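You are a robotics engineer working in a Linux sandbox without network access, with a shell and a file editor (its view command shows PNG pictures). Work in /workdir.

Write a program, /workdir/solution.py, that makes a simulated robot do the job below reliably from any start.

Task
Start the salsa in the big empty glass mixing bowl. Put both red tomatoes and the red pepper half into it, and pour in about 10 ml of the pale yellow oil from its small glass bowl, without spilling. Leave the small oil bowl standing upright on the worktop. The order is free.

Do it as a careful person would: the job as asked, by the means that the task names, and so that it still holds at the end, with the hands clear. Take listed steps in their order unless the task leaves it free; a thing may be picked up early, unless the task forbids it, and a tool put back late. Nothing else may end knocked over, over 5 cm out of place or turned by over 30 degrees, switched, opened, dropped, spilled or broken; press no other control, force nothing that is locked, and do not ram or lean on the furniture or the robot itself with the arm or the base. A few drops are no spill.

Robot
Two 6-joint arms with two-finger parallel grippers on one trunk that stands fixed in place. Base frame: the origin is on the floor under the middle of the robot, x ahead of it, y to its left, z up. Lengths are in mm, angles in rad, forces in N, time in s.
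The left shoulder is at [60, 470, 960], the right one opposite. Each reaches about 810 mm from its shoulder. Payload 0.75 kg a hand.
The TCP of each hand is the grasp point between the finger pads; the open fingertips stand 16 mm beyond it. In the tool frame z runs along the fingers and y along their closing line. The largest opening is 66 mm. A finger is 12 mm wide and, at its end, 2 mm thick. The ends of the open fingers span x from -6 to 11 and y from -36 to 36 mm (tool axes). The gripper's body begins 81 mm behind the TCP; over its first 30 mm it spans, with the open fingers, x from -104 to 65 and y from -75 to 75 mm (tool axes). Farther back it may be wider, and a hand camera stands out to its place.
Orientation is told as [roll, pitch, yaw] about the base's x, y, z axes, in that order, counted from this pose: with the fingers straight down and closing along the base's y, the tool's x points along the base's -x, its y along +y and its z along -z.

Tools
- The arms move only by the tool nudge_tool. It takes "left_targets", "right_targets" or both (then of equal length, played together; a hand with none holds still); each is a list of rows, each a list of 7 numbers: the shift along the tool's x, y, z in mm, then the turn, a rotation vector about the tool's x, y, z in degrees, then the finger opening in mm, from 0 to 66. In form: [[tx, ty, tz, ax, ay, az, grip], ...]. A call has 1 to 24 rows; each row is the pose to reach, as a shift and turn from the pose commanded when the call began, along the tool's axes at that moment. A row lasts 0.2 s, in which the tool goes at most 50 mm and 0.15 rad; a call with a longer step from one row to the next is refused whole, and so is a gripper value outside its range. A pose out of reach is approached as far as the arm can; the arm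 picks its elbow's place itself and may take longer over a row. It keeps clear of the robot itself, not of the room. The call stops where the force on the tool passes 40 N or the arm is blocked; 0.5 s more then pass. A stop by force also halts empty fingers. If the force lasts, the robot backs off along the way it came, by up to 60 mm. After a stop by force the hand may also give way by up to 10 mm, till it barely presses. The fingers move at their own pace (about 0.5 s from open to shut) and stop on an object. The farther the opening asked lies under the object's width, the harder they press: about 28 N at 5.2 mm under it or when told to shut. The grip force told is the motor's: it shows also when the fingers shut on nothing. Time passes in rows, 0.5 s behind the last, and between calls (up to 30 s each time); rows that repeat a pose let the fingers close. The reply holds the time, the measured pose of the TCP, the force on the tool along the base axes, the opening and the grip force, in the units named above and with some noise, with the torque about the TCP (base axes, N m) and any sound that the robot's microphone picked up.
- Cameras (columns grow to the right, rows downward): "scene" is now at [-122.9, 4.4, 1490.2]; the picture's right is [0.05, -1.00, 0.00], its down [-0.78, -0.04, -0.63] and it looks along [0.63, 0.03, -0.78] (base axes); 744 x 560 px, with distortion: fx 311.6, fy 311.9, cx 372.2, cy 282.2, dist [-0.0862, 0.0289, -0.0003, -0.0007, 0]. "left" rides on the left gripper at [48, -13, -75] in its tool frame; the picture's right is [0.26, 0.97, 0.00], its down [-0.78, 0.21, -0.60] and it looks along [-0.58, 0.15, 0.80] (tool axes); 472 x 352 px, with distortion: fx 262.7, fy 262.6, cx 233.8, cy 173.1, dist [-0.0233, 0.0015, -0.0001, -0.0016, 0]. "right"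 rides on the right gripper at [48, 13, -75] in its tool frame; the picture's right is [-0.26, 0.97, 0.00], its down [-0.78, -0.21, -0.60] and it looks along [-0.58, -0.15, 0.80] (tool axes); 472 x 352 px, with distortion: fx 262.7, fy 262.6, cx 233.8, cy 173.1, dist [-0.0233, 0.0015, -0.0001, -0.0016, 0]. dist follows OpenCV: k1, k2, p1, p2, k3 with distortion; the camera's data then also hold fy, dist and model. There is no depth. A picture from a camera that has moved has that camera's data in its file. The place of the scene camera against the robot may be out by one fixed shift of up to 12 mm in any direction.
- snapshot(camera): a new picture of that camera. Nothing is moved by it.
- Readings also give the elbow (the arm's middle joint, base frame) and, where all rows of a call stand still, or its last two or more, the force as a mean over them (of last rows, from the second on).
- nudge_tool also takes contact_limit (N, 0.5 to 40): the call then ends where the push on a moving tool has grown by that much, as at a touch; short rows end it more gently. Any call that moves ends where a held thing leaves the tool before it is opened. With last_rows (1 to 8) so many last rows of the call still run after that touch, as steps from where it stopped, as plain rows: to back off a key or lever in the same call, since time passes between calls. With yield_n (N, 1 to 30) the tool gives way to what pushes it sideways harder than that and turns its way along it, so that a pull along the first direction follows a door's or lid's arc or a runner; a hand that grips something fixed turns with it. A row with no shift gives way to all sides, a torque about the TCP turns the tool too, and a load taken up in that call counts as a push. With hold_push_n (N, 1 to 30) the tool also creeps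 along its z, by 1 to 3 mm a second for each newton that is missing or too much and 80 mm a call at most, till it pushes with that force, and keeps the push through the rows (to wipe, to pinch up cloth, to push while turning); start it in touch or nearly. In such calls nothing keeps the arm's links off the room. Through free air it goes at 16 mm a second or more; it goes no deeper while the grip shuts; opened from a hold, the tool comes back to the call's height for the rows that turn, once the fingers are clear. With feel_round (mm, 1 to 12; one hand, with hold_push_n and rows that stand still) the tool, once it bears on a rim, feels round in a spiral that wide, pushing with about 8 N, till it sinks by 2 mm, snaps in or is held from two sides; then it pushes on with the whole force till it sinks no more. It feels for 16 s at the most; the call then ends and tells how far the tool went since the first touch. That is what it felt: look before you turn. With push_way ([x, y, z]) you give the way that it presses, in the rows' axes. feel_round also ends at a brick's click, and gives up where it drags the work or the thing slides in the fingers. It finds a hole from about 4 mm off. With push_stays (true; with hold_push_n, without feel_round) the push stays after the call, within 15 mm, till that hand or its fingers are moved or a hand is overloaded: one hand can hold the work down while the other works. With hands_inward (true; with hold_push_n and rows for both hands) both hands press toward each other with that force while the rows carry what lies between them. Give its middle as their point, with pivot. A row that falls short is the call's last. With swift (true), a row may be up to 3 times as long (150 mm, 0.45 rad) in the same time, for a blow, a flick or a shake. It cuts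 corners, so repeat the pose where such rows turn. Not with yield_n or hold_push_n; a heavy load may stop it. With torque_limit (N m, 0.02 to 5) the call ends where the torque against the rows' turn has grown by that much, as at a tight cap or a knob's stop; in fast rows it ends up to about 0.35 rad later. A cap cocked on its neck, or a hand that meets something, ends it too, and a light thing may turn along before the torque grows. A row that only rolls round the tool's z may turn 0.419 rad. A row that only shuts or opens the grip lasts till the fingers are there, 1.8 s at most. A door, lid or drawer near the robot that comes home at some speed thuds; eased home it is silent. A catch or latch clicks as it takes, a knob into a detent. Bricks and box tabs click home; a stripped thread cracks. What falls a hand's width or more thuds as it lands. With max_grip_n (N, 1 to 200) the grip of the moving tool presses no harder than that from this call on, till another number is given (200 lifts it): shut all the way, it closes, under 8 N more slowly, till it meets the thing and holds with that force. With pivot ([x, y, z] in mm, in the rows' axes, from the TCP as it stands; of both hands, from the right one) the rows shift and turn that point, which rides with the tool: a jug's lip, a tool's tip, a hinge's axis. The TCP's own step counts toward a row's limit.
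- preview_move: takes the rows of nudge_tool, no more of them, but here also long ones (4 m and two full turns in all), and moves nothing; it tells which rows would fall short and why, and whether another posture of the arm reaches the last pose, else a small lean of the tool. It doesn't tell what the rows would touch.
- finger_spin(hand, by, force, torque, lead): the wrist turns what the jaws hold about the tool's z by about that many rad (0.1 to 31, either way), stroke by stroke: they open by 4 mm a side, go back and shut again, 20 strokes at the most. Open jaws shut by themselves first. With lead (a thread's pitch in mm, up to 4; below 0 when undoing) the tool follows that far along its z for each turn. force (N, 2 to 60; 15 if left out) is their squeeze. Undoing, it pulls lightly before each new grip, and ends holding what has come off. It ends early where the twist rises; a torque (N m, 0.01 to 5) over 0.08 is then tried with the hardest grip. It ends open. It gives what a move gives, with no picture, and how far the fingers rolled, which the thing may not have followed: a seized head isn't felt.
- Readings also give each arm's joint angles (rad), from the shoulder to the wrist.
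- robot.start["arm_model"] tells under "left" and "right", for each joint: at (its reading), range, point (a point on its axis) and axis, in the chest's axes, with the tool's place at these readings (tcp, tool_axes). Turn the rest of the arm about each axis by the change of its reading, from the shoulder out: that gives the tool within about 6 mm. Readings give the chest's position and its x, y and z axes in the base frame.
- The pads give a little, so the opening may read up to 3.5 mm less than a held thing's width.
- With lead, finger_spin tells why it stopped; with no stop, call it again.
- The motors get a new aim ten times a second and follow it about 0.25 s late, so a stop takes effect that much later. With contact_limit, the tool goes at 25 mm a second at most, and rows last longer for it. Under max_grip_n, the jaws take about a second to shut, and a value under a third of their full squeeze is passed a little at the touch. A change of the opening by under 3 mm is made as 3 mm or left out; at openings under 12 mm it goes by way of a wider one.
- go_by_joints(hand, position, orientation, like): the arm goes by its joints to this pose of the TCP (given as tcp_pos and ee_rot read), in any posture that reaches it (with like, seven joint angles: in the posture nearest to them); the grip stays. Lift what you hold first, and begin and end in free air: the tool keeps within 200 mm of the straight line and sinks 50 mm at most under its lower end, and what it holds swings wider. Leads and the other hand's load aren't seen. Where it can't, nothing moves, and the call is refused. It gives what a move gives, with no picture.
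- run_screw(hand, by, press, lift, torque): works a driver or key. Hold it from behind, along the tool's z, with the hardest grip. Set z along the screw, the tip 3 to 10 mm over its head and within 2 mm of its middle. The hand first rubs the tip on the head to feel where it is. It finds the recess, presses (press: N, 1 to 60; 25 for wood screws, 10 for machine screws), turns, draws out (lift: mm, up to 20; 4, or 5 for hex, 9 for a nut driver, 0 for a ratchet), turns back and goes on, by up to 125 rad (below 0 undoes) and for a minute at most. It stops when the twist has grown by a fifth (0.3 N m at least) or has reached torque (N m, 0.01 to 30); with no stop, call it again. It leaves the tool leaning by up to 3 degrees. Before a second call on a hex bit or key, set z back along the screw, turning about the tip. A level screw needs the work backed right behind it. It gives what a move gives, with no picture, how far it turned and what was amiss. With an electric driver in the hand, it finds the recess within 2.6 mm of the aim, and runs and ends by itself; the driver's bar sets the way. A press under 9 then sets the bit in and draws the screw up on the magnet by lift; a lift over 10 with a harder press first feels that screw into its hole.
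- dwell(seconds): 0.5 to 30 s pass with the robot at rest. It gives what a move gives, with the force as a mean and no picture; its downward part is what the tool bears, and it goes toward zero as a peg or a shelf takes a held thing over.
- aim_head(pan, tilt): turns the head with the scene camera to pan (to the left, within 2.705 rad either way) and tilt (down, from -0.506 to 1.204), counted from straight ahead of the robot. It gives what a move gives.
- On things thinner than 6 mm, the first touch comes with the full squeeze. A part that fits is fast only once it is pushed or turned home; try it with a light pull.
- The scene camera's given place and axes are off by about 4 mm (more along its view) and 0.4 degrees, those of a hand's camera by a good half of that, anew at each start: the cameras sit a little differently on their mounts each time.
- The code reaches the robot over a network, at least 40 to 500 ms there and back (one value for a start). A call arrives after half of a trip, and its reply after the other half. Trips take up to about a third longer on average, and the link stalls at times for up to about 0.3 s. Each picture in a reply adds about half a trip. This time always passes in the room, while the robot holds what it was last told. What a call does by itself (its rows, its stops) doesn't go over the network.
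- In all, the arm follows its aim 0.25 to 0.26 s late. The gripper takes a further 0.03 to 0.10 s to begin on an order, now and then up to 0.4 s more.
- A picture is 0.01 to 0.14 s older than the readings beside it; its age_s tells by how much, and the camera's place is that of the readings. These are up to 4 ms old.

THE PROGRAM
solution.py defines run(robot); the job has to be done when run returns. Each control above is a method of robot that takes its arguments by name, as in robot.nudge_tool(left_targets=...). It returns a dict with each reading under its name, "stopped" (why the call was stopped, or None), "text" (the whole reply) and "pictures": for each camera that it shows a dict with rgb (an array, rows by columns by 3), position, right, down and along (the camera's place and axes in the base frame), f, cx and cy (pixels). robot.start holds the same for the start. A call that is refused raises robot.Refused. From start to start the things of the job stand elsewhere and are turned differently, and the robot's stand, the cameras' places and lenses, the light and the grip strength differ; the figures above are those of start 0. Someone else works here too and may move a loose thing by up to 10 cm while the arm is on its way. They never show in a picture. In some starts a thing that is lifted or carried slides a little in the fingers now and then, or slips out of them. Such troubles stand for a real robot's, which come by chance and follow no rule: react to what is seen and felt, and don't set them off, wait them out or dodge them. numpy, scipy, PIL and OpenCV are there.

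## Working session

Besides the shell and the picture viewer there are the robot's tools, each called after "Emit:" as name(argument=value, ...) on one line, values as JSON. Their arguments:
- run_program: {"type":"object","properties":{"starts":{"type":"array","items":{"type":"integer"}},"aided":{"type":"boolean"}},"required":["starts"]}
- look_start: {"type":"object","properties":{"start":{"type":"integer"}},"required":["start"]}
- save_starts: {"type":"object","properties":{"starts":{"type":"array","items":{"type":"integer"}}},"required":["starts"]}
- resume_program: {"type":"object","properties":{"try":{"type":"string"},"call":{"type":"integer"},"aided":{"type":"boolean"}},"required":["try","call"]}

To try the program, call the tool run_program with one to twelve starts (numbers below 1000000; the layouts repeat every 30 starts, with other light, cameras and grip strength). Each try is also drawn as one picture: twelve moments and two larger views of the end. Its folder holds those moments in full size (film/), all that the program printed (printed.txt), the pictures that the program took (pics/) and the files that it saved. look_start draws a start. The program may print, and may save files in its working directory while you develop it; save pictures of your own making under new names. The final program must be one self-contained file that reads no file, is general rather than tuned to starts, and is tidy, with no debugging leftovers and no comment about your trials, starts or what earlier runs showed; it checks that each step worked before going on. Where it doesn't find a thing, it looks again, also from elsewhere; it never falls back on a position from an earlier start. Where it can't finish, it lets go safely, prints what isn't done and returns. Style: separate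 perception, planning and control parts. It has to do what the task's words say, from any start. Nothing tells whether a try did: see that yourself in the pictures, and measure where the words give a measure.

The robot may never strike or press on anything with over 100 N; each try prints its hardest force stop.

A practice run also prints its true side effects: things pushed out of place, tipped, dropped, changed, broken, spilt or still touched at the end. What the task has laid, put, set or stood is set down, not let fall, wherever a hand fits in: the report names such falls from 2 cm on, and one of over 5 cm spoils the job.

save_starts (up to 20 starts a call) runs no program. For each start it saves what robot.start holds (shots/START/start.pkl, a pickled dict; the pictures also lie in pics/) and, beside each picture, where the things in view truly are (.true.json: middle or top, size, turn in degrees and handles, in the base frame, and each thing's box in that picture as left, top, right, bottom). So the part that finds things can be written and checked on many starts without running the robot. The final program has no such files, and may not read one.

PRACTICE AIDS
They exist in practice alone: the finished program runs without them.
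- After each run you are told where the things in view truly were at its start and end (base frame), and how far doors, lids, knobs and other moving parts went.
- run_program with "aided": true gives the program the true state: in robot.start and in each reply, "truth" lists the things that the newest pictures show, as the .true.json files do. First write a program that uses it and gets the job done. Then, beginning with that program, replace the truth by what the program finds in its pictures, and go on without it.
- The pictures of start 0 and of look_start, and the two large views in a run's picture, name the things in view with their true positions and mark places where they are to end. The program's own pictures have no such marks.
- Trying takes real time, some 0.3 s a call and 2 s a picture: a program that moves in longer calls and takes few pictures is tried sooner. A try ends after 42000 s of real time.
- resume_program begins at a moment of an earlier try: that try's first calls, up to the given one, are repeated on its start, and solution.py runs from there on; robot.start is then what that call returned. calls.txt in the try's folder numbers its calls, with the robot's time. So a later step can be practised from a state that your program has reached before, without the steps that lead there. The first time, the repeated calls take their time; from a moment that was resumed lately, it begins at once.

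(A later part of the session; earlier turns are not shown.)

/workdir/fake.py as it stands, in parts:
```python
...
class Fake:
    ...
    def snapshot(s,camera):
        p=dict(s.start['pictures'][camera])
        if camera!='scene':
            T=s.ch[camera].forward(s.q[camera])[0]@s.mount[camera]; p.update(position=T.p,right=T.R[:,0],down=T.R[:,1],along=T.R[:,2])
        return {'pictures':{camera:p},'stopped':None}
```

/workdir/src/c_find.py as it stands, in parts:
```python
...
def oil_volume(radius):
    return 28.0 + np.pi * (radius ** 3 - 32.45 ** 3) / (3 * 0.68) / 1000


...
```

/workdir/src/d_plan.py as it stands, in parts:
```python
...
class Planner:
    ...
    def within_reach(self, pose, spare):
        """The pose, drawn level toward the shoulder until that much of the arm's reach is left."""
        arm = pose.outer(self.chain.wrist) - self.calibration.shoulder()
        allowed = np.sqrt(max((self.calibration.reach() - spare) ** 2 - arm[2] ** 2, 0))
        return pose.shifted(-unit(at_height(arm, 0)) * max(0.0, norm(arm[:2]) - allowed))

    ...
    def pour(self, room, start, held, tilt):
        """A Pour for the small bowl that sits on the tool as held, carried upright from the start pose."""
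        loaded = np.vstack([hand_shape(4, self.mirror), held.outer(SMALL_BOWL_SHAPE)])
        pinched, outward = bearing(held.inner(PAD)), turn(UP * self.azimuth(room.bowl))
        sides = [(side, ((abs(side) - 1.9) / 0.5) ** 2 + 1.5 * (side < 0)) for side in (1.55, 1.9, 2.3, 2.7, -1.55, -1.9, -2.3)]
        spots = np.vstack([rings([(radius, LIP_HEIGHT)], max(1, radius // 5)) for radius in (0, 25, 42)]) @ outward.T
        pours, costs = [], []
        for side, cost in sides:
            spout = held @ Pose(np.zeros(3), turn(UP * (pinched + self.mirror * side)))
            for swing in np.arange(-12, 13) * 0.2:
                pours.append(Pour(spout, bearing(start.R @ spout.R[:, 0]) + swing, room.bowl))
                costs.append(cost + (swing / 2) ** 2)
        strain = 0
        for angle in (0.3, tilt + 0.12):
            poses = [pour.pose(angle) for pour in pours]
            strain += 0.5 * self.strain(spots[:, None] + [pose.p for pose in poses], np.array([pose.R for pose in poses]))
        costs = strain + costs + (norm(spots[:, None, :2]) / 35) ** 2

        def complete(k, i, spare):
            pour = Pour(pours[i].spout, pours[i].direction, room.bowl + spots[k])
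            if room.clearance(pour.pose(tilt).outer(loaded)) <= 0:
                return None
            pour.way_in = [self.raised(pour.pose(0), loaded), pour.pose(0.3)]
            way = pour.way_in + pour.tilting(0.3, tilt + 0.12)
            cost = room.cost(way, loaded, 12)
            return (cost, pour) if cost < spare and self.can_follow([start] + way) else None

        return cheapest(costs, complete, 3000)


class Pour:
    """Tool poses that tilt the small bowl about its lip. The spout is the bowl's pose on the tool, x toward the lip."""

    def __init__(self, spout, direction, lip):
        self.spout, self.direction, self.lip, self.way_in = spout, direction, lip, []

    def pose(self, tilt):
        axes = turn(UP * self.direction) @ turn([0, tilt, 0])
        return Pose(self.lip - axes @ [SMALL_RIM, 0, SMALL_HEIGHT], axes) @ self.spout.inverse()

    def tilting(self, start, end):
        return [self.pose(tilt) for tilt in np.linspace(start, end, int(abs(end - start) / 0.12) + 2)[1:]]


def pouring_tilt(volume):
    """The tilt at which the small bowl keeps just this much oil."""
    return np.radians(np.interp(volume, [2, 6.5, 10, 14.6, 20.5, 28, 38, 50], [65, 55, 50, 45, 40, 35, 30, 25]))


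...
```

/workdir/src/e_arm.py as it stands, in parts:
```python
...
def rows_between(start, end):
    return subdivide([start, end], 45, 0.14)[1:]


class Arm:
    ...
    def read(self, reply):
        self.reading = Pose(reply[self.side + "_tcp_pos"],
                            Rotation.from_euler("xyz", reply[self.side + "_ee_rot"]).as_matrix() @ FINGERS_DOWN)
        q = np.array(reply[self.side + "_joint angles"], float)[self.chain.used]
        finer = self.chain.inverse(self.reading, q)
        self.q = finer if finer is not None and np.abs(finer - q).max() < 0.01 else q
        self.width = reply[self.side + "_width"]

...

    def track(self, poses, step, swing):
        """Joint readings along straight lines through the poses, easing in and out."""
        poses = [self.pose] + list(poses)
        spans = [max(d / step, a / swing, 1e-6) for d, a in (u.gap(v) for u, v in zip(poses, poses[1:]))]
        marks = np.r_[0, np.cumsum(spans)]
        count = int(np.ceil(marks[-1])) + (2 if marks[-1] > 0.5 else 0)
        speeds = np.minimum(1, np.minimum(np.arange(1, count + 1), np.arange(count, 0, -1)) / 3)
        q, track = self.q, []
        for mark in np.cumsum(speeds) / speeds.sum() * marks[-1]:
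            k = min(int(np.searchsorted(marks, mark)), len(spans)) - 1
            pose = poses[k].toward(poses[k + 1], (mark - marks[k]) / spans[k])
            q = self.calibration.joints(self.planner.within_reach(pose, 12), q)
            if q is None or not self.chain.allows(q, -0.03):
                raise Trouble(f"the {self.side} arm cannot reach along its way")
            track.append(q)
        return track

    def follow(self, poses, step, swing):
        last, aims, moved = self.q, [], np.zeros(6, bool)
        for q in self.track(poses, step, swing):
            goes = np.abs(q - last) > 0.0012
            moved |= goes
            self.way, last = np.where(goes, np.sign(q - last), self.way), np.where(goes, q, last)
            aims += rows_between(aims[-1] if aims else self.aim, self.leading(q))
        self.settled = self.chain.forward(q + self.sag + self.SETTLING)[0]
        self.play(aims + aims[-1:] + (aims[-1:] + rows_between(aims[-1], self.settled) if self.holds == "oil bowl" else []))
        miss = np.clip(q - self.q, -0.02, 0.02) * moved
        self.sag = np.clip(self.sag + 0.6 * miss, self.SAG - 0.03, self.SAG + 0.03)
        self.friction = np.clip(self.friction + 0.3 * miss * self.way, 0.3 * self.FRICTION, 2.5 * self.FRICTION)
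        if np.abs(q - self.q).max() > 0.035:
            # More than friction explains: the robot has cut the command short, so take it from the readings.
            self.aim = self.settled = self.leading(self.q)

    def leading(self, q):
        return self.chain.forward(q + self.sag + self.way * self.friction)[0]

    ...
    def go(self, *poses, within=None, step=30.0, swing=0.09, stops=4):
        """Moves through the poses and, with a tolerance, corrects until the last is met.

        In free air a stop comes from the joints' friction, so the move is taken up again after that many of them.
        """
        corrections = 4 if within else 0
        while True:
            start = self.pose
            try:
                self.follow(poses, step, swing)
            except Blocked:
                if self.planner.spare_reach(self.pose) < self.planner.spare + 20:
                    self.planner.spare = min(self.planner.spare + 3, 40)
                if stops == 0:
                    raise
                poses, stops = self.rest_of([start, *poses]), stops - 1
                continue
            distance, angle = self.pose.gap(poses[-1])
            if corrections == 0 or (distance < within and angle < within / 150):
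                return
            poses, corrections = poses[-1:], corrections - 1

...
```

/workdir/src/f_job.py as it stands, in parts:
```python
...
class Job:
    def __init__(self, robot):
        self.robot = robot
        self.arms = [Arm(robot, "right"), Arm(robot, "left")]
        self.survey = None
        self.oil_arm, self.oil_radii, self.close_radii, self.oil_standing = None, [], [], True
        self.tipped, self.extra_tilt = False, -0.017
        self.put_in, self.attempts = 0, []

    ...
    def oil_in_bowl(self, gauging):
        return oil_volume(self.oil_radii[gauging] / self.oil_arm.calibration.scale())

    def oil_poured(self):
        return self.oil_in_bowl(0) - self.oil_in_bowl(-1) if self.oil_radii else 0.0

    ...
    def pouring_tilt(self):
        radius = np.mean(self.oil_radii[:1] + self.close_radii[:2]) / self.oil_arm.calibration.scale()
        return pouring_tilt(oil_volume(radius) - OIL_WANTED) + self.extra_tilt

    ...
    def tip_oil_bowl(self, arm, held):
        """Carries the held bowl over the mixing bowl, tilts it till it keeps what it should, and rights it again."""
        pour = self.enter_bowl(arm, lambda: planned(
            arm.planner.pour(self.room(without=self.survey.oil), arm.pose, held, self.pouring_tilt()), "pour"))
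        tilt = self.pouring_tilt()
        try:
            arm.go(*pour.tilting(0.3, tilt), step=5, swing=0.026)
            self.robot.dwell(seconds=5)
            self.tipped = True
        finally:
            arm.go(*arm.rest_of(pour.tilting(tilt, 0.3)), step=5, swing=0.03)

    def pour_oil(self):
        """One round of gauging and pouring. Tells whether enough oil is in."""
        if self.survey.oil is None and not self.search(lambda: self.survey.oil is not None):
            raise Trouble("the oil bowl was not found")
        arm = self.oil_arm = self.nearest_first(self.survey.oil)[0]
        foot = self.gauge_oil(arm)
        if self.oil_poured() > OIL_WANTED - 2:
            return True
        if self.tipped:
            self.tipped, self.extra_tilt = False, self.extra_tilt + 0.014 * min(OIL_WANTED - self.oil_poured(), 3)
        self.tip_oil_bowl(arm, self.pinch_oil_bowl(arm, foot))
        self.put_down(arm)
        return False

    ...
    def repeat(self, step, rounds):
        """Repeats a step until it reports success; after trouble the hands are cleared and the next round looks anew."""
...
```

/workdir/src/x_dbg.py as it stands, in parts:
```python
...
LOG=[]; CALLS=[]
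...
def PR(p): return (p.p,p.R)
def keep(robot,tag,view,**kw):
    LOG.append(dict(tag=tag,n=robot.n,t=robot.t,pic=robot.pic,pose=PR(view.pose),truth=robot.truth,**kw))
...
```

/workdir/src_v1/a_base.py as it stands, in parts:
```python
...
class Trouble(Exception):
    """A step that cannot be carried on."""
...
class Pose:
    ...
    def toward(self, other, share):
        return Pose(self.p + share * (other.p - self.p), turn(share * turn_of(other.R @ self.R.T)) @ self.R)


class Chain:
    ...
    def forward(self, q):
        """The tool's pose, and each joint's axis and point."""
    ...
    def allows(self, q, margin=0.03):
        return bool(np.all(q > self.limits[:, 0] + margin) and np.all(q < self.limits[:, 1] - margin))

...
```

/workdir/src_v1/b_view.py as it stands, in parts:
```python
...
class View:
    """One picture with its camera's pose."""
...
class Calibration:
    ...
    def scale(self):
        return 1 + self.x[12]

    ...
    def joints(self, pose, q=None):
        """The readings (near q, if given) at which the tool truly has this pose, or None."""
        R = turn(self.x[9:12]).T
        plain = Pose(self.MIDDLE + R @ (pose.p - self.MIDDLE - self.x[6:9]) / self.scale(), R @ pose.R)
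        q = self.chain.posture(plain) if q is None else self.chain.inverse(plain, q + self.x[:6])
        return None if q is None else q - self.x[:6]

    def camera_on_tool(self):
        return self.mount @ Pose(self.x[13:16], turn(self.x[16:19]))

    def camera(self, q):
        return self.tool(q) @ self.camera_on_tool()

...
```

View /workdir/v/m.png

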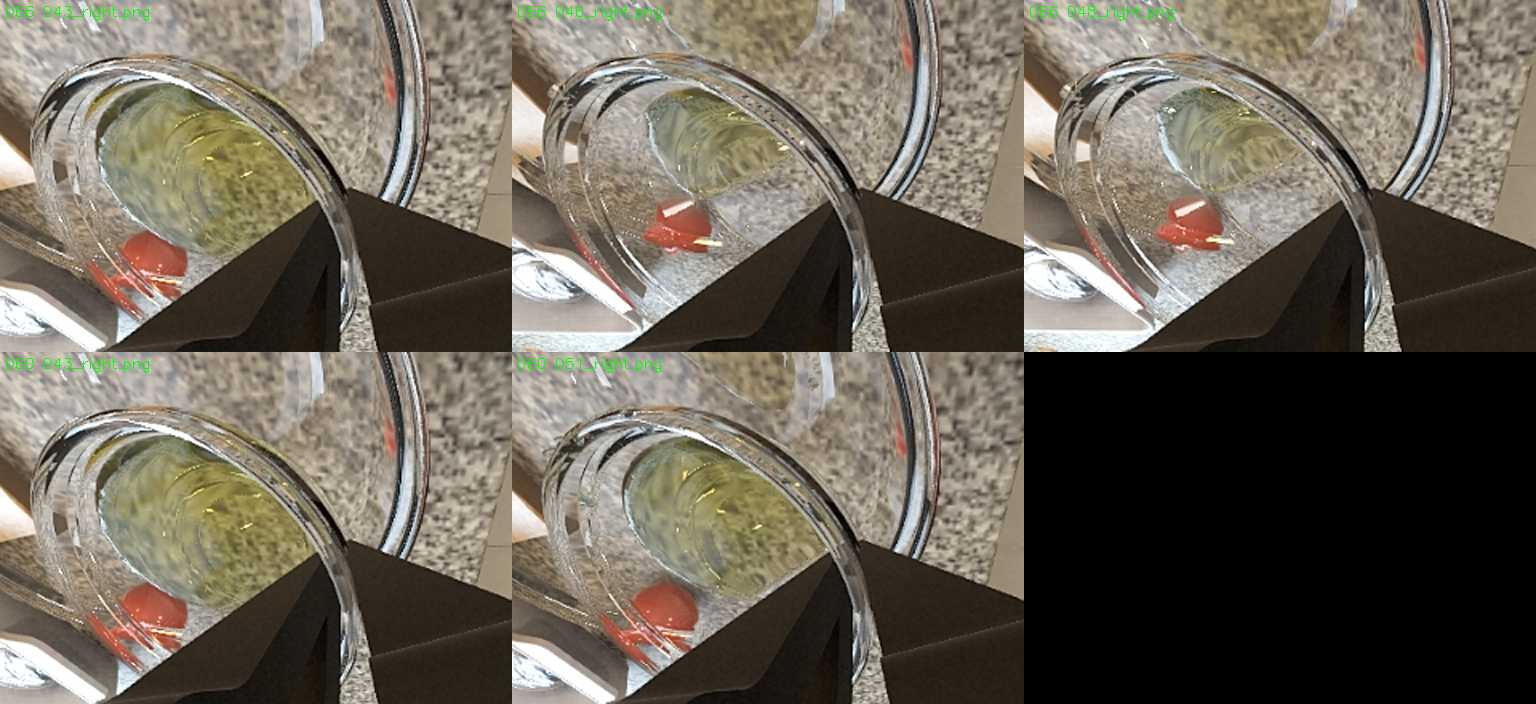

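```bash
cd /workdir && python3 - <<'E'
import re
p='src/e_arm.py'; s=open(p).read()
old=s[s.index("    def track(self, poses, step, swing):"):s.index("        self.settled = self.chain.forward(q + self.sag + self.SETTLING)[0]")]
new='''    def paced(self, poses, step, swing):
        """One pose for each row, along straight lines through the poses, easing in and out."""
        poses = [self.pose] + list(poses)
        spans = [max(d / step, a / swing, 1e-6) for d, a in (u.gap(v) for u, v in zip(poses, poses[1:]))]
        marks = np.r_[0, np.cumsum(spans)]
        count = int(np.ceil(marks[-1])) + (2 if marks[-1] > 0.5 else 0)
        speeds = np.minimum(1, np.minimum(np.arange(1, count + 1), np.arange(count, 0, -1)) / 3)
        paced = []
        for mark in np.cumsum(speeds) / speeds.sum() * marks[-1]:
            k = min(int(np.searchsorted(marks, mark)), len(spans)) - 1
            paced.append(poses[k].toward(poses[k + 1], (mark - marks[k]) / spans[k]))
        return paced

    def follow(self, poses):
        """Moves through the poses, one in each row."""
        q, track = self.q, []
        for pose in poses:
            q = self.calibration.joints(self.planner.within_reach(pose, 12), q)
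            if q is None or not self.chain.allows(q, -0.03):
                raise Trouble(f"the {self.side} arm cannot reach along its way")
            track.append(q)
        last, aims, moved = self.q, [], np.zeros(6, bool)
        for q in track:
            goes = np.abs(q - last) > 0.0012
            moved |= goes
            self.way, last = np.where(goes, np.sign(q - last), self.way), np.where(goes, q, last)
            aims += rows_between(aims[-1] if aims else self.aim, self.leading(q))
'''
s=s.replace(old,new).replace("self.follow(poses, step, swing)","self.follow(self.paced(poses, step, swing))")
open(p,'w').write(s)
p='src/d_plan.py'; s=open(p).read()
old=s[s.index("    def tilting(self, start, end):"):s.index("def pouring_tilt(volume):")]
new='''    def tipping(self, peak):
        """One pose for each row: briskly over to the peak tilt and straight back, since a trickle clings to the glass."""
        over, back = np.arange(peak, self.READY, -0.05)[::-1], np.arange(peak, self.READY, -0.08)
        return [self.pose(tilt) for tilt in (*over, *back, self.READY)]


'''
s=s.replace(old,new)
s=s.replace('''x toward the lip."""

    def __init__(self, spout''','''x toward the lip."""

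    READY = 0.3      # a tilt at which the oil is still far from the lip

    def __init__(self, spout''')
s=s.replace("for angle in (0.3, tilt + 0.12):","for angle in (Pour.READY, tilt + 0.08):")
s=s.replace("pour.pose(0.3)]\n            way = pour.way_in + pour.tilting(0.3, tilt + 0.12)","pour.pose(Pour.READY)]\n            way = pour.way_in + [pour.pose(angle) for angle in np.linspace(Pour.READY, tilt + 0.08, 5)[1:]]")
open(p,'w').write(s)
p='src/f_job.py'; s=open(p).read()
old=s[s.index("        tilt = self.pouring_tilt()\n        try:"):s.index("    def pour_oil(self):")]
new='''        try:
            arm.follow(pour.tipping(self.pouring_tilt()))
        except Blocked:
            arm.go(pour.pose(Pour.READY), step=10, swing=0.08)
            raise
        self.tipped = True

'''
s=s.replace(old,new).replace("self.tipped, self.extra_tilt = False, -0.017","self.tipped, self.extra_tilt = False, 0.015")
open(p,'w').write(s)
E
cat > ex9.py <<'E'

LIMIT=160
def peek(arm,tag):
    v=View(arm.robot.snapshot(camera=arm.side)['pictures'][arm.side]); v.pose=arm.calibration.camera(arm.q)
    keep(arm.robot,'peek '+tag,v,side=arm.side,tool=PR(arm.pose),q=arm.q,width=arm.width,x=arm.calibration.x.copy(),cam=PR(arm.calibration.camera_on_tool()))
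    print('PEEK',tag,arm.width)
_tipping=Pour.tipping
def tipping(pour,tilt):
    LOG.append(dict(tag='pour',n=0,tilt=tilt,spout=PR(pour.spout),direction=pour.direction,lip=pour.lip)); print('PEAK %.1f'%np.degrees(tilt)); return _tipping(pour,tilt)
Pour.tipping=tipping
_tip=Job.tip_oil_bowl
def tip(self,arm,held):
    LOG.append(dict(tag='held',n=0,held=PR(held))); _tip(self,arm,held); peek(arm,'back')
Job.tip_oil_bowl=tip
def _run(robot):
    job=Job(robot); job.repeat(job.get_bearings,2)
    job.repeat(job.pour_oil,4)
    print('POURED',job.oil_poured(),[round(float(job.oil_in_bowl(k)),1) for k in range(len(job.oil_radii))],[round(float(oil_volume(r/job.oil_arm.calibration.scale())),1) for r in job.close_radii])
E
grep -n "tilting\|\.track" src/*.py; ./build.sh dbg ex9.py
```

```text
1629 solution.py
```

Emit:
run_program(starts=[22,41,46,49,0,37])

```text
start 22: the program ran to its end; ended at 158 s after 80 calls; force stops 0; side effects: none; picture: runs/067_start22/film.png
truly, at the start (base frame, mm): tomato middle [407.0, 131.0, 923.0]; glass mixing bowl middle [470.0, -126.0, 949.0], turned 168.0 degrees; tomato middle [527.0, 128.0, 921.0]; red pepper half middle [382.0, -322.0, 916.0], turned -29.0 degrees; oil bowl middle [559.0, -322.0, 919.0], turned 122.0 degrees; speckled worktop top [790.0, -150.0, 900.0], turned -90.0 degrees; teaspoon middle [510.0, 550.0, 907.0], turned -82.0 degrees; pastry brush middle [590.0, 570.0, 906.0], turned -75.0 degrees
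truly, at the end (base frame, mm): tomato middle [407.0, 131.0, 923.0]; glass mixing bowl middle [470.0, -126.0, 949.0], turned 168.0 degrees; tomato middle [527.0, 128.0, 921.0]; red pepper half middle [382.0, -322.0, 916.0], turned -29.0 degrees; oil bowl middle [563.0, -321.0, 919.0], turned 122.0 degrees; speckled worktop top [790.0, -150.0, 900.0], turned -90.0 degrees; pepper bowl middle [737.0, -308.0, 937.0], turned -90.0 degrees; stock cube middle [729.0, -245.0, 923.0], turned -90.0 degrees; paprika bowl middle [796.0, -243.0, 937.0], turned -90.0 degrees; chopping board middle [798.0, -200.0, 909.0], turned -78.0 degrees; teaspoon middle [510.0, 550.0, 907.0], turned -82.0 degrees; yellow pepper half middle [807.0, -151.0, 933.0], turned -162.0 degrees; spring onion middle [797.0, -120.0, 922.0], turned -152.0 degrees; salt bowl middle [877.0, -273.0, 937.0], turned -90.0 degrees; spring onion middle [785.0, -106.0, 922.0], turned -159.0 degrees; spring onion middle [781.0, -83.0, 923.0], turned -162.0 degrees
] [-0.4 -0.   0. ] w 21.9 F 14
[53] look r True upd [0.8 0.8 0.8] [-0.   0.1  0. ] scale 0.9964+-0.0025
   measure_oil [ 555.28 -322.37] 20.54 ml share 0.47
[54] TAKE oil bowl 3.5 24.8
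[55 104s] go pinch_oil_bowl r [ 517. -311.  950.] lean 0.30 sp 138 calls 1 err [-0.2 -0.6 -2.1] [0.1 0.3 0. ] w 3.5 F 7
[56 108s] go pinch_oil_bowl r [ 517. -311. 1056.] lean 0.30 sp 88 calls 1 err [ 0.3 -1.1  1.1] [-0.1 -0.2 -0.2] w 3.5 F 2
   pouring_tilt 42.52958790306172
[57 113s] go enter_bowl r [ 413.  -88. 1055.] lean 0.30 sp 24 calls 1 err [0.5 0.1 0.6] [-0.4 -0.5 -0.4] w 3.5 F 6
[58] look r True upd [ 0.7 -0.1  0.1] [ 0.   0.1 -0.2] scale 0.9951+-0.0023
   survey True bowl [ 460. -128.] oil [ 555. -323.] [('pep', 376, -321), ('tom', 399, 125), ('tom', 515, 122)]
[62 121s] go enter_bowl r [ 426.  -72. 1058.] lean 0.34 sp 49 calls 3 err [-0.6 -0.3  0.4] [ 0.  -0.1  0. ] w 3.5 F 8
   survey True bowl [ 460. -128.] oil [ 555. -323.] [('pep', 376, -321), ('tom', 399, 126), ('tom', 515, 122)]
   pouring_tilt 42.358481795452605
PEAK 45.2
PEEK back 3.5
[66 130s] go put_down r [ 414.  -88. 1056.] lean 0.31 sp 22 calls 1 err [-0.   1.2 -1.1] [ 0.   0.1 -0.1] w 3.5 F 4
[67 135s] go put_down r [ 517. -312. 1055.] lean 0.30 sp 89 calls 1 err [-1.2  0.7 -1.1] [ 0.7  0.2 -0.1] w 3.5 F 2
[68] look r True upd [0.5 1.1 0.8] [-0.   0.1 -0. ] scale 0.9949+-0.0022
[70 141s] go put_down r [ 517. -312.  949.] lean 0.30 sp 138 calls 2 err [ 0.1 -0.4 -0.7] [-0.1  0.1  0.1] w 3.5 F 6
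[71 144s] go put_down r [ 517. -312.  937.] lean 0.30 sp 143 calls 1 err [ 0.1  0.4 -0. ] [ 0.1 -0.4  0.2] w 3.5 F 4
[72] LETGO 3.5 -> 22.4
[73 148s] go put_down r [ 504. -308. 1037.] lean 0.30 sp 107 calls 1 err [-0.4  0.   0.1] [-0.1  0.   0.3] w 22.4 F 9
[75 155s] go look_at r [ 544. -346. 1039.] lean 0.30 sp 62 calls 2 err [ 0.3 -1.2 -1.4] [-0.2  0.4 -0.1] w 65.9 F 22
[76] look r True upd [-0.1  0.5 -0.2] [ 0. -0. -0.] scale 0.9950+-0.0022
   survey True bowl [ 458. -128.] oil [ 556. -322.] [('pep', 376, -321), ('tom', 399, 126), ('tom', 515, 122)]
   measure_oil [ 556.73 -323.41] 16.01 ml share 0.93
[78 158s] go look_at r [ 546. -346. 1039.] lean 0.30 sp 61 calls 1 err [ 0.4 -0.9 -0.2] [-0.1  0.3 -0.2] w 65.9 F 23
[79] look r True upd [-0.8  0.3 -0.4] [ 0.1 -0.   0. ] scale 0.9950+-0.0022
   survey True bowl [ 458. -128.] oil [ 556. -322.] [('pep', 376, -321), ('tom', 399, 125), ('tom', 515, 122)]
   measure_oil [ 556.79 -323.37] 16.01 ml share 0.94
POURED 11.280824949791118 [27.3, 19.7, 16.0] [27.9, 28.0]

start 41: the program ran to its end; ended at 146 s after 73 calls; force stops 0; side effects: none; picture: runs/067_start41/film.png
truly, at the start (base frame, mm): tomato middle [427.0, 276.0, 923.0]; glass mixing bowl middle [370.0, -8.0, 949.0], turned -69.0 degrees; tomato middle [458.0, 185.0, 921.0]; red pepper half middle [311.0, -309.0, 916.0], turned -66.0 degrees; oil bowl middle [469.0, -217.0, 919.0], turned -158.0 degrees; speckled worktop top [690.0, 0.0, 900.0], turned -90.0 degrees; teaspoon middle [410.0, 700.0, 907.0], turned -82.0 degrees; pastry brush middle [490.0, 720.0, 906.0], turned -75.0 degrees; kitchen scale middle [490.0, -720.0, 909.0], turned -86.0 degrees; kitchen scale tare button middle [408.0, -781.0, 919.0], slid to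 -0.0 (shut 0.0, open 2.0)
truly, at the end (base frame, mm): tomato middle [427.0, 276.0, 923.0]; glass mixing bowl middle [370.0, -8.0, 949.0], turned -69.0 degrees; tomato middle [458.0, 185.0, 921.0]; red pepper half middle [311.0, -309.0, 916.0], turned -66.0 degrees; oil bowl middle [467.0, -219.0, 919.0], turned -157.0 degrees; speckled worktop top [690.0, 0.0, 900.0], turned -90.0 degrees; pepper bowl middle [637.0, -158.0, 937.0], turned -90.0 degrees; stock cube middle [629.0, -94.0, 923.0], turned -90.0 degrees; paprika bowl middle [696.0, -93.0, 937.0], turned -90.0 degrees; chopping board middle [698.0, -50.0, 909.0], turned -78.0 degrees; teaspoon middle [410.0, 700.0, 907.0], turned -82.0 degrees; salt bowl middle [777.0, -123.0, 937.0], turned -90.0 degrees; yellow pepper half middle [707.0, -1.0, 933.0], turned -162.0 degrees; spring onion middle [697.0, 30.0, 922.0], turned -152.0 degrees; spring onion middle [685.0, 44.0, 922.0], turned -159.0 degrees; spring onion middle [681.0, 67.0, 923.0], turned -162.0 degrees
truly, parts that move: kitchen scale tare button slides from 0 (shut) to 2 (open) mm: -0 at the start, -0 to -0 on the way, -0 at the end
6  0.9] [-0.1 -0.1 -0.1] w 22.2 F 8
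[48] look r True upd [-0.3 -0.6  0.9] [0.1 0.1 0. ] scale 0.9889+-0.0030
   measure_oil [ 474.07 -217.49] 22.81 ml share 0.53
[49] TAKE oil bowl 3.1 28.8
[50 95s] go pinch_oil_bowl r [ 440. -196.  950.] lean 0.30 sp 129 calls 1 err [ 0.1 -1.6 -2.1] [-0.3  0.2  0.1] w 3.1 F 3
[51 98s] go pinch_oil_bowl r [ 440. -196. 1056.] lean 0.30 sp 78 calls 1 err [-0.5  0.9  0.9] [0.3 0.1 0. ] w 3.1 F 4
   pouring_tilt 41.62177322727163
[52 103s] go enter_bowl r [ 308.    2. 1056.] lean 0.30 sp 25 calls 1 err [ 1.2  0.3 -4.8] [-0.8 -0.  -0. ] w 3.1 F 13
[53] look r True upd [-0.3 -0.1 -0.3] [-0.  -0.  -0.1] scale 0.9883+-0.0028
   survey True bowl [376. -10.] oil [ 474. -217.] [('pep', 320, -305), ('tom', 433, 270), ('tom', 458, 180)]
[56 110s] go enter_bowl r [ 317.   21. 1059.] lean 0.34 sp 40 calls 2 err [-0.4 -0.2 -2. ] [-0.1  0.  -0.1] w 3.1 F 16
   survey True bowl [376.  -8.] oil [ 474. -217.] [('pep', 320, -305), ('tom', 433, 271), ('tom', 462, 180)]
   pouring_tilt 41.546171364063945
PEAK 44.8
PEEK back 3.1
[60 120s] go put_down r [ 309.    3. 1051.] lean 0.30 sp 25 calls 1 err [-0.2  0.7 -1.1] [-0.  -0.   0.2] w 3.1 F 14
[61 125s] go put_down r [ 440. -197. 1056.] lean 0.30 sp 79 calls 1 err [-0.3  0.7  2.9] [ 0.7 -0.4  0.2] w 3.1 F 7
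[62] look r True upd [-0.3  0.6 -0.3] [ 0.  -0.  -0.1] scale 0.9882+-0.0028
[64 131s] go put_down r [ 440. -197.  950.] lean 0.30 sp 129 calls 2 err [ 1.1 -0.2  0.6] [ 0.2 -0.3 -0.3] w 3.1 F 2
[65 134s] go put_down r [ 440. -197.  938.] lean 0.30 sp 134 calls 1 err [-0.7 -0.7 -0. ] [-0.1  0.   0.1] w 3.1 F 8
[66] LETGO 3.1 -> 22.2
[67 138s] go put_down r [ 428. -190. 1037.] lean 0.30 sp 91 calls 1 err [-0.8  0.7  2.2] [0.2 0.3 0. ] w 22.2 F 9
[68 142s] go look_at r [ 467. -225. 1038.] lean 0.15 sp 60 calls 1 err [ 0.5  1.4 -1.5] [-0.2 -0.2  0.2] w 65.9 F 19
[69] look r True upd [-0.2 -0.1  0.3] [ 0. -0.  0.] scale 0.9883+-0.0027
   survey True bowl [374. -10.] oil [ 472. -216.] [('pep', 320, -305), ('tom', 433, 271), ('tom', 463, 180)]
   measure_oil [ 473.85 -218.13] 18.24 ml share 0.93
[71 145s] go look_at r [ 466. -226. 1038.] lean 0.15 sp 61 calls 1 err [-0.1  0.5  2.1] [ 0.2 -0.3 -0. ] w 65.9 F 26
[72] look r True upd [ 0.2 -0.7  0.5] [-0.   0.1  0. ] scale 0.9883+-0.0027
   survey True bowl [374. -10.] oil [ 470. -216.] [('pep', 320, -305), ('tom', 433, 271), ('tom', 462, 180)]
   measure_oil [ 473.74 -218.07] 18.16 ml share 0.95
POURED 10.055054780895968 [28.2, 21.5, 18.2] [28.5, 29.3]

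start 46: the program ran to its end; ended at 171 s after 87 calls; force stops 0; side effects: none; picture: runs/067_start46/film.png
truly, at the start (base frame, mm): tomato middle [507.0, 205.0, 923.0]; glass mixing bowl middle [435.0, -115.0, 949.0], turned 10.0 degrees; tomato middle [474.0, 48.0, 921.0]; red pepper half middle [506.0, -295.0, 916.0], turned -148.0 degrees; oil bowl middle [447.0, -420.0, 919.0], turned 20.0 degrees; speckled worktop top [740.0, -100.0, 900.0], turned -90.0 degrees; teaspoon middle [460.0, 600.0, 907.0], turned -82.0 degrees; pastry brush middle [540.0, 620.0, 906.0], turned -75.0 degrees
truly, at the end (base frame, mm): tomato middle [507.0, 205.0, 923.0]; glass mixing bowl middle [435.0, -115.0, 949.0], turned 10.0 degrees; tomato middle [474.0, 48.0, 921.0]; red pepper half middle [506.0, -295.0, 916.0], turned -148.0 degrees; oil bowl middle [448.0, -432.0, 919.0], turned 9.0 degrees; speckled worktop top [740.0, -100.0, 900.0], turned -90.0 degrees; pepper bowl middle [687.0, -258.0, 937.0], turned -90.0 degrees; teaspoon middle [460.0, 600.0, 907.0], turned -82.0 degrees; stock cube middle [679.0, -194.0, 923.0], turned -90.0 degrees; pastry brush middle [540.0, 620.0, 906.0], turned -75.0 degrees; paprika bowl middle [746.0, -193.0, 937.0], turned -90.0 degrees; kitchen scale middle [540.0, -820.0, 909.0], turned -86.0 degrees; chopping board middle [748.0, -150.0, 909.0], turned -78.0 degrees; salt bowl middle [827.0, -223.0, 937.0], turned -90.0 degrees
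  0.2 -0.6] [ 0.3 -0.1 -0.3] w 22.1 F 7
[57] look r True upd [ 0.2 -0.4  0.1] [-0.1 -0.   0.1] scale 0.9935+-0.0027
   measure_oil [ 438.26 -431.6 ] 22.38 ml share 0.51
[58] TAKE oil bowl 2.2 27.3
[59 110s] go pinch_oil_bowl r [ 427. -393.  950.] lean 0.30 sp 174 calls 1 err [0.4 0.2 0.3] [0.1 0.1 0.1] w 2.2 F 6
[60 113s] go pinch_oil_bowl r [ 427. -393. 1056.] lean 0.30 sp 121 calls 1 err [-1.   0.   0.2] [ 0.1 -0.2  0.1] w 2.2 F 5
   pouring_tilt 41.5581612070552
[62 120s] go enter_bowl r [ 374.  -80. 1054.] lean 0.30 sp 25 calls 2 err [-2.5  0.9 -1.2] [-0.6 -0.1 -0.2] w 2.2 F 9
[63] look r True upd [ 1.3  0.  -1.1] [-0.   0.1  0. ] scale 0.9933+-0.0023
   survey True bowl [ 422. -116.] oil [ 439. -432.] [('tom', 463, 44), ('tom', 495, 201), ('pep', 493, -295)]
[66 128s] go enter_bowl r [ 388.  -61. 1057.] lean 0.34 sp 46 calls 2 err [ 1.2 -0.2 -0.1] [-0.1 -0.   0.2] w 2.2 F 11
   survey True bowl [ 422. -116.] oil [ 439. -432.] [('tom', 463, 44), ('tom', 495, 201), ('pep', 493, -294)]
   pouring_tilt 41.528254172547086
PEAK 44.8
PEEK back 2.2
[70 138s] go put_down r [ 373.  -79. 1052.] lean 0.30 sp 25 calls 1 err [-0.5  0.1  0.4] [ 0.  -0.2 -0.1] w 2.2 F 8
[72 145s] go put_down r [ 427. -394. 1054.] lean 0.30 sp 121 calls 2 err [-0.7  0.9  2.8] [ 1.  -0.1  0.1] w 2.2 F 3
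[73] look r True upd [ 0.5 -0.3 -0.4] [-0.2  0.3  0. ] scale 0.9933+-0.0023
[74 149s] go put_down r [ 427. -394.  948.] lean 0.30 sp 175 calls 1 err [1.  0.4 0.1] [ 0.6 -0.1 -0.1] w 2.2 F 6
[79 160s] go put_down r [ 427. -394.  936.] lean 0.30 sp 180 calls 5 err [0.6 0.7 1.6] [ 0.2 -0.2  0. ] w 2.5 F 12
[80] LETGO 2.5 -> 22.4
[81 165s] go put_down r [ 422. -381. 1037.] lean 0.30 sp 131 calls 1 err [-1.8  1.2  0.1] [ 0.3  0.6 -0.2] w 22.4 F 6
[82 167s] go look_at r [ 459. -430. 1038.] lean 0.30 sp 56 calls 1 err [ 1.6 -4.5 -8.1] [-0.1  0.8 -0.7] w 65.8 F 21
[83] look r True upd [ 0.2  0.2 -0.2] [0.1 0.1 0.1] scale 0.9931+-0.0022
   survey True bowl [ 422. -116.] oil [ 436. -432.] [('tom', 463, 44), ('tom', 495, 201), ('pep', 493, -295)]
   measure_oil [ 438.58 -433.75] 20.61 ml share 0.89
[85 170s] go look_at r [ 459. -432. 1038.] lean 0.30 sp 55 calls 1 err [ 0.6 -2.5 -4. ] [-0.2  0.6 -0. ] w 65.8 F 8
[86] look r True upd [0.  0.2 0.3] [-0.  0.  0.] scale 0.9930+-0.0022
   survey True bowl [ 422. -116.] oil [ 436. -432.] [('tom', 463, 44), ('tom', 495, 201), ('pep', 493, -295)]
   measure_oil [ 438.49 -433.66] 20.59 ml share 0.95
POURED 8.163693986788875 [28.8, 22.2, 20.6] [29.0, 28.5]

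start 49: the program ran to its end; ended at 203 s after 103 calls; force stops 0; side effects: none; picture: runs/067_start49/film.png
truly, at the start (base frame, mm): tomato middle [487.0, 254.0, 923.0]; glass mixing bowl middle [453.0, 12.0, 949.0], turned 170.0 degrees; tomato middle [548.0, 184.0, 921.0]; red pepper half middle [465.0, -177.0, 916.0], turned 10.0 degrees; oil bowl middle [500.0, -317.0, 919.0], turned 148.0 degrees; speckled worktop top [740.0, 0.0, 900.0], turned -90.0 degrees; teaspoon middle [460.0, 700.0, 907.0], turned -82.0 degrees; pastry brush middle [540.0, 720.0, 906.0], turned -75.0 degrees; kitchen scale tare button middle [458.0, -781.0, 919.0], slid to -0.0 (shut 0.0, open 2.0); kitchen scale middle [540.0, -720.0, 909.0], turned -86.0 degrees
truly, at the end (base frame, mm): tomato middle [487.0, 254.0, 923.0]; glass mixing bowl middle [453.0, 12.0, 949.0], turned 170.0 degrees; tomato middle [548.0, 184.0, 921.0]; red pepper half middle [465.0, -177.0, 916.0], turned 10.0 degrees; oil bowl middle [482.0, -296.0, 919.0], turned 141.0 degrees; speckled worktop top [740.0, 0.0, 900.0], turned -90.0 degrees; pepper bowl middle [687.0, -158.0, 937.0], turned -90.0 degrees; stock cube middle [679.0, -94.0, 923.0], turned -90.0 degrees; paprika bowl middle [746.0, -93.0, 937.0], turned -90.0 degrees; teaspoon middle [460.0, 700.0, 907.0], turned -82.0 degrees; chopping board middle [748.0, -50.0, 909.0], turned -78.0 degrees; salt bowl middle [827.0, -123.0, 937.0], turned -90.0 degrees; yellow pepper half middle [757.0, -1.0, 933.0], turned -162.0 degrees; pastry brush middle [540.0, 720.0, 906.0], turned -75.0 degrees; spring onion middle [747.0, 30.0, 922.0], turned -152.0 degrees; green pepper half middle [817.0, -45.0, 936.0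], turned -148.0 degrees
truly, parts that move: kitchen scale tare button slides from 0 (shut) to 2 (open) mm: -0 at the start, -0 to -0 on the way, -0 at the end
.6] [-0.1  0.1 -0. ] w 22.4 F 14
[75] look r True upd [-0.4 -0.7 -0.4] [ 0.  -0.  -0.1] scale 1.0041+-0.0028
   measure_oil [ 481.22 -287.86] 20.52 ml share 0.42
[76] TAKE oil bowl 3.0 20.9
[77 142s] go pinch_oil_bowl r [ 459. -254.  950.] lean 0.30 sp 123 calls 1 err [-0.7 -1.5 -3.7] [-0.4  0.7 -0.3] w 3.0 F 5
[78 146s] go pinch_oil_bowl r [ 459. -254. 1056.] lean 0.30 sp 74 calls 1 err [-0.7  0.7 -0.1] [ 0.1 -0.1  0.1] w 3.0 F 5
   pouring_tilt 42.19855894195469
[80 155s] go enter_bowl r [ 355.   -5. 1055.] lean 0.30 sp 25 calls 2 err [-0.9 -0.  -2.7] [-0.7 -0.2  0.1] w 2.7 F 4
[81] look r True upd [ 0.1 -0.7 -0.5] [ 0.  -0.1 -0.1] scale 1.0046+-0.0026
   survey True bowl [448.  20.] oil [ 481. -288.] [('pep', 461, -166), ('tom', 488, 262), ('tom', 549, 190)]
[85 163s] go enter_bowl r [ 365.   10. 1057.] lean 0.34 sp 30 calls 3 err [1.1 0.5 0.7] [ 0.3 -0.3  0.2] w 2.7 F 12
   survey True bowl [448.  18.] oil [ 481. -288.] [('pep', 461, -166), ('tom', 489, 262), ('tom', 549, 190)]
   pouring_tilt 42.26296487127225
PEAK 45.4
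PEEK back 2.7
[89 173s] go put_down r [ 354.   -6. 1052.] lean 0.30 sp 27 calls 1 err [-0.6  0.   2. ] [ 0.4  0.1 -0.1] w 2.7 F 13
[91 181s] go put_down r [ 460. -255. 1055.] lean 0.30 sp 73 calls 2 err [0.2 0.  5. ] [ 1.  -0.3  0. ] w 2.7 F 3
[92] look r True upd [-0.5 -0.7 -0.8] [-0.  -0.   0.1] scale 1.0046+-0.0025
[93 186s] go put_down r [ 460. -255.  949.] lean 0.30 sp 123 calls 1 err [ 0.7 -0.3 -1. ] [ 0.3  0.1 -0. ] w 2.7 F 1
[95 191s] go put_down r [ 460. -255.  937.] lean 0.30 sp 127 calls 2 err [-0.8  0.5  0.2] [ 0.   0.2 -0. ] w 2.7 F 5
[96] LETGO 2.7 -> 21.7
[97 195s] go put_down r [ 451. -244. 1037.] lean 0.30 sp 83 calls 1 err [-1.4  2.7  2.4] [0.8 0.  0.4] w 21.7 F 10
[98 198s] go look_at r [ 481. -294. 1037.] lean 0.15 sp 57 calls 1 err [ 0.8  0.1 -1.8] [0.1 0.3 0.2] w 66.1 F 26
[99] look r True upd [-0.7 -0.4  0.5] [-0.  0. -0.] scale 1.0047+-0.0025
   survey True bowl [452.  20.] oil [ 478. -288.] [('tom', 476, -163), ('tom', 488, 262), ('tom', 549, 190)]
   measure_oil [ 480.75 -289.64] 16.31 ml share 0.99
[101 201s] go look_at r [ 481. -296. 1037.] lean 0.15 sp 59 calls 1 err [ 0.4 -0.5 -2.8] [-0.2  0.2 -0.4] w 66.1 F 27
[102] look r True upd [-0.3 -0.4  0.3] [-0.  0.  0.] scale 1.0047+-0.0025
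   survey True bowl [452.  20.] oil [ 478. -288.] [('tom', 477, -163), ('tom', 488, 262), ('tom', 549, 190)]
   measure_oil [ 480.59 -289.67] 16.21 ml share 1.00
POURED 11.968730528025663 [28.2, 27.6, 21.1, 16.3] [28.3, 26.9]

start 0: the program ran to its end; ended at 176 s after 97 calls; force stops 0; side effects: none; picture: runs/067_start0/film.png
truly, at the start (base frame, mm): tomato middle [459.0, 216.0, 923.0]; glass mixing bowl middle [402.0, 9.0, 949.0], turned -164.0 degrees; tomato middle [545.0, 285.0, 921.0]; red pepper half middle [361.0, -213.0, 916.0], turned -127.0 degrees; oil bowl middle [492.0, -301.0, 919.0], turned -16.0 degrees; speckled worktop top [740.0, 0.0, 900.0], turned -90.0 degrees; teaspoon middle [460.0, 700.0, 907.0], turned -82.0 degrees; pastry brush middle [540.0, 720.0, 906.0], turned -75.0 degrees
truly, at the end (base frame, mm): tomato middle [459.0, 216.0, 923.0]; glass mixing bowl middle [402.0, 9.0, 949.0], turned -164.0 degrees; tomato middle [545.0, 285.0, 921.0]; red pepper half middle [361.0, -213.0, 916.0], turned -127.0 degrees; oil bowl middle [495.0, -307.0, 919.0], turned -21.0 degrees; speckled worktop top [740.0, 0.0, 900.0], turned -90.0 degrees; pepper bowl middle [687.0, -158.0, 937.0], turned -90.0 degrees; stock cube middle [679.0, -95.0, 923.0], turned -90.0 degrees; paprika bowl middle [746.0, -93.0, 937.0], turned -90.0 degrees; teaspoon middle [460.0, 700.0, 907.0], turned -82.0 degrees; chopping board middle [748.0, -50.0, 909.0], turned -78.0 degrees; salt bowl middle [827.0, -123.0, 937.0], turned -90.0 degrees; pastry brush middle [540.0, 720.0, 906.0], turned -75.0 degrees; yellow pepper half middle [757.0, -1.0, 933.0], turned -162.0 degrees; kitchen scale middle [540.0, -720.0, 909.0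], turned -86.0 degrees; green pepper half middle [817.0, -45.0, 936.0], turned -148.0 degrees
truly, parts that move: kitchen scale tare button slides from 0 (shut) to 2 (open) mm: -0 at the start, -0 to -0 on the way, -0 at the end
 -0.6] [-0.1 -0.2  0.2] w 22.2 F 6
[64] look r True upd [ 0.1 -0.8  0.1] [0.  0.1 0. ] scale 0.9974+-0.0031
   measure_oil [ 489.59 -301.65] 22.15 ml share 0.54
[65] TAKE oil bowl 2.2 25.3
[66 112s] go pinch_oil_bowl r [ 469. -267.  950.] lean 0.30 sp 117 calls 1 err [-1.7 -0.  -0.2] [-0.1  0.4  0.1] w 2.2 F 1
[67 115s] go pinch_oil_bowl r [ 469. -267. 1056.] lean 0.30 sp 69 calls 1 err [-0.4 -0.  -0.7] [ 0.1  0.1 -0.6] w 2.2 F 16
   pouring_tilt 41.8314674461393
[69 123s] go enter_bowl r [ 334.    2. 1055.] lean 0.30 sp 23 calls 2 err [1.6 1.6 1.5] [-0.2 -0.7 -0.2] w 2.2 F 5
[70] look r True upd [ 0.7 -0.4 -0.5] [-0.2  0.1 -0. ] scale 0.9975+-0.0029
   survey True bowl [400.  14.] oil [ 490. -301.] [('pep', 359, -208), ('tom', 465, 219), ('tom', 548, 285)]
[75 133s] go enter_bowl r [ 341.   12. 1058.] lean 0.34 sp 40 calls 4 err [-1.2  1.4  1.4] [ 0.4 -0.1  0.1] w 2.2 F 12
   survey True bowl [402.  14.] oil [ 490. -301.] [('pep', 358, -209), ('tom', 465, 219), ('tom', 548, 285)]
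   pouring_tilt 41.84348447808979
PEAK 45.1
PEEK back 2.2
[79 142s] go put_down r [ 336.    3. 1056.] lean 0.31 sp 24 calls 1 err [-0.3  0.5  0.4] [ 0.2 -0.1  0.1] w 2.2 F 11
[81 150s] go put_down r [ 468. -266. 1055.] lean 0.30 sp 70 calls 2 err [-1.3  1.4 -0.5] [ 0.4  0.3 -0. ] w 2.2 F 10
[82] look r True upd [-0.1 -1.2 -0.2] [ 0.1  0.  -0. ] scale 0.9978+-0.0028
[84 155s] go put_down r [ 468. -266.  949.] lean 0.30 sp 118 calls 2 err [ 0.1 -1.  -1.2] [ 0.2  0.1 -0.1] w 2.2 F 9
[89 166s] go put_down r [ 468. -266.  937.] lean 0.30 sp 121 calls 5 err [0.3 1.5 2.8] [ 0.3 -0.3  0.2] w 3.0 F 16
[90] LETGO 3.0 -> 22.0
[91 170s] go put_down r [ 461. -255. 1037.] lean 0.30 sp 81 calls 1 err [-3.1 -0.9 -5.7] [-0.1  1.1  0.1] w 22.0 F 9
[92 173s] go look_at r [ 487. -309. 1039.] lean 0.15 sp 54 calls 1 err [  3.1  -2.  -11.9] [-0.5  1.6 -0.6] w 65.8 F 25
[93] look r True upd [-0.5  0.1  0.2] [0.1 0.  0.1] scale 0.9976+-0.0028
   survey True bowl [402.  12.] oil [ 490. -302.] [('pep', 359, -210), ('tom', 465, 219), ('tom', 548, 285)]
   measure_oil [ 492.13 -303.9 ] 17.95 ml share 0.88
[95 175s] go look_at r [ 490. -311. 1039.] lean 0.15 sp 51 calls 1 err [ 0.9 -0.5 -0.8] [-0.3  0.5 -0.2] w 65.8 F 6
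[96] look r True upd [ 0.  -0.2  0.3] [0.1 0.1 0.1] scale 0.9976+-0.0028
   survey True bowl [402.  12.] oil [ 490. -302.] [('pep', 359, -209), ('tom', 464, 219), ('tom', 548, 285)]
   measure_oil [ 491.88 -303.93] 17.74 ml share 0.90
POURED 10.352541791112927 [28.2, 21.8, 17.8] [28.4, 28.3]

start 37: the program ran to its end; ended at 166 s after 90 calls; force stops 0; side effects: none; picture: runs/067_start37/film.png
truly, at the start (base frame, mm): tomato middle [452.0, 299.0, 923.0]; glass mixing bowl middle [392.0, 88.0, 949.0], turned -84.0 degrees; tomato middle [522.0, 306.0, 921.0]; red pepper half middle [426.0, -119.0, 916.0], turned 173.0 degrees; oil bowl middle [377.0, -296.0, 919.0], turned 84.0 degrees; speckled worktop top [690.0, 0.0, 900.0], turned -90.0 degrees; kitchen scale middle [490.0, -720.0, 909.0], turned -86.0 degrees; kitchen scale tare button middle [408.0, -781.0, 919.0], slid to -0.0 (shut 0.0, open 2.0)
truly, at the end (base frame, mm): tomato middle [452.0, 299.0, 923.0]; glass mixing bowl middle [392.0, 88.0, 949.0], turned -83.0 degrees; tomato middle [522.0, 306.0, 921.0]; red pepper half middle [426.0, -119.0, 916.0], turned 173.0 degrees; oil bowl middle [385.0, -305.0, 919.0], turned 78.0 degrees; speckled worktop top [690.0, 0.0, 900.0], turned -90.0 degrees; pepper bowl middle [637.0, -158.0, 937.0], turned -90.0 degrees; stock cube middle [629.0, -94.0, 923.0], turned -90.0 degrees; teaspoon middle [410.0, 700.0, 907.0], turned -82.0 degrees; paprika bowl middle [696.0, -93.0, 937.0], turned -90.0 degrees; pastry brush middle [490.0, 720.0, 906.0], turned -75.0 degrees; chopping board middle [698.0, -50.0, 909.0], turned -78.0 degrees; salt bowl middle [777.0, -123.0, 937.0], turned -90.0 degrees; yellow pepper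 half middle [707.0, -1.0, 933.0], turned -162.0 degrees; spring onion middle [697.0, 30.0, 922.0], turned -152.0 degrees; spring onion middle [685.0, 44.0, 922.0], turned -159.0 degrees
truly, parts that move: kitchen scale tare button slides from 0 (shut) to 2 (open) mm: -0 at the start, -0 to -0 on the way, -0 at the end
0.3 -0.6] [-0.1 -0.1 -0. ] w 21.4 F 9
[63] look r True upd [-0.2  0.3  0.1] [-0.1  0.   0. ] scale 0.9995+-0.0027
   measure_oil [ 385.63 -298.89] 22.94 ml share 0.48
[64] TAKE oil bowl 2.4 24.3
[65 109s] go pinch_oil_bowl r [ 361. -267.  950.] lean 0.30 sp 205 calls 1 err [-2.9 -1.  -5. ] [-0.5  0.6  0.4] w 2.4 F 5
[66 112s] go pinch_oil_bowl r [ 361. -267. 1056.] lean 0.30 sp 145 calls 1 err [-0.3  1.2 -0.9] [0.1 0.  0.1] w 2.4 F 8
   pouring_tilt 41.55817313227633
[68 123s] go enter_bowl r [ 307.   31. 1056.] lean 0.30 sp 25 calls 2 err [ 0.2  0.6 -4.5] [-0.8 -0.1  0.4] w 2.4 F 14
[69] look r True upd [-1.1  1.4  0.5] [-0.1 -0.1 -0. ] scale 1.0001+-0.0025
   survey True bowl [394.  84.] oil [ 386. -299.] [('pep', 431, -124), ('tom', 528, 302), ('tom', 461, 296)]
[71 128s] go enter_bowl r [ 318.   51. 1054.] lean 0.42 sp 26 calls 1 err [ 0.1  1.  -1.2] [-0.2 -0.1 -0.2] w 2.4 F 5
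   survey True bowl [396.  84.] oil [ 386. -299.] [('pep', 430, -124), ('tom', 528, 302), ('tom', 461, 296)]
   pouring_tilt 41.63904318308191
PEAK 44.9
PEEK back 2.2
[75 136s] go put_down r [ 306.   33. 1051.] lean 0.30 sp 24 calls 1 err [-0.6 -0.1  1. ] [-0.2  0.   0.1] w 2.2 F 6
[77 147s] go put_down r [ 361. -268. 1056.] lean 0.30 sp 147 calls 2 err [-1.3 -0.8  1.8] [ 0.5 -0.4 -0. ] w 2.2 F 7
[78] look r True upd [ 0.1  0.6 -0.2] [-0. -0. -0.] scale 1.0000+-0.0023
[80 152s] go put_down r [ 361. -268.  950.] lean 0.30 sp 204 calls 2 err [ 0.4 -0.4  0.6] [ 0.3 -0.1  0.2] w 2.2 F 3
[82 156s] go put_down r [ 361. -268.  938.] lean 0.30 sp 209 calls 2 err [ 0.2  0.5 -0.4] [ 0.4 -0.1  0. ] w 3.6 F 6
[83] LETGO 3.6 -> 21.6
[84 161s] go put_down r [ 352. -258. 1037.] lean 0.30 sp 157 calls 1 err [-0.6 -0.1 -3. ] [-0.1  0.5 -0.4] w 21.4 F 11
[85 163s] go look_at r [ 404. -287. 1034.] lean 0.30 sp 82 calls 1 err [ 2.5 -0.4 -2.3] [-0.1  0.2  0.3] w 66.0 F 22
[86] look r True upd [-0.1 -0.1 -0.3] [-0. -0.  0.] scale 1.0001+-0.0023
   survey True bowl [396.  86.] oil [ 394. -304.] [('pep', 430, -124), ('tom', 528, 302), ('tom', 461, 296)]
   measure_oil [ 392.48 -307.65] 19.86 ml share 0.82
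[88 165s] go look_at r [ 411. -296. 1034.] lean 0.30 sp 81 calls 1 err [ 0.4  0.6 -1.1] [0.3 0.3 0.1] w 66.0 F 8
[89] look r True upd [-0.3  0.  -0.1] [-0. -0.  0.] scale 1.0001+-0.0023
   survey True bowl [396.  86.] oil [ 390. -306.] [('pep', 430, -124), ('tom', 527, 302), ('tom', 461, 296)]
   measure_oil [ 392.47 -307.47] 19.80 ml share 0.85
POURED 8.823698919186906 [28.7, 23.2, 19.8] [28.7, 28.3]
```

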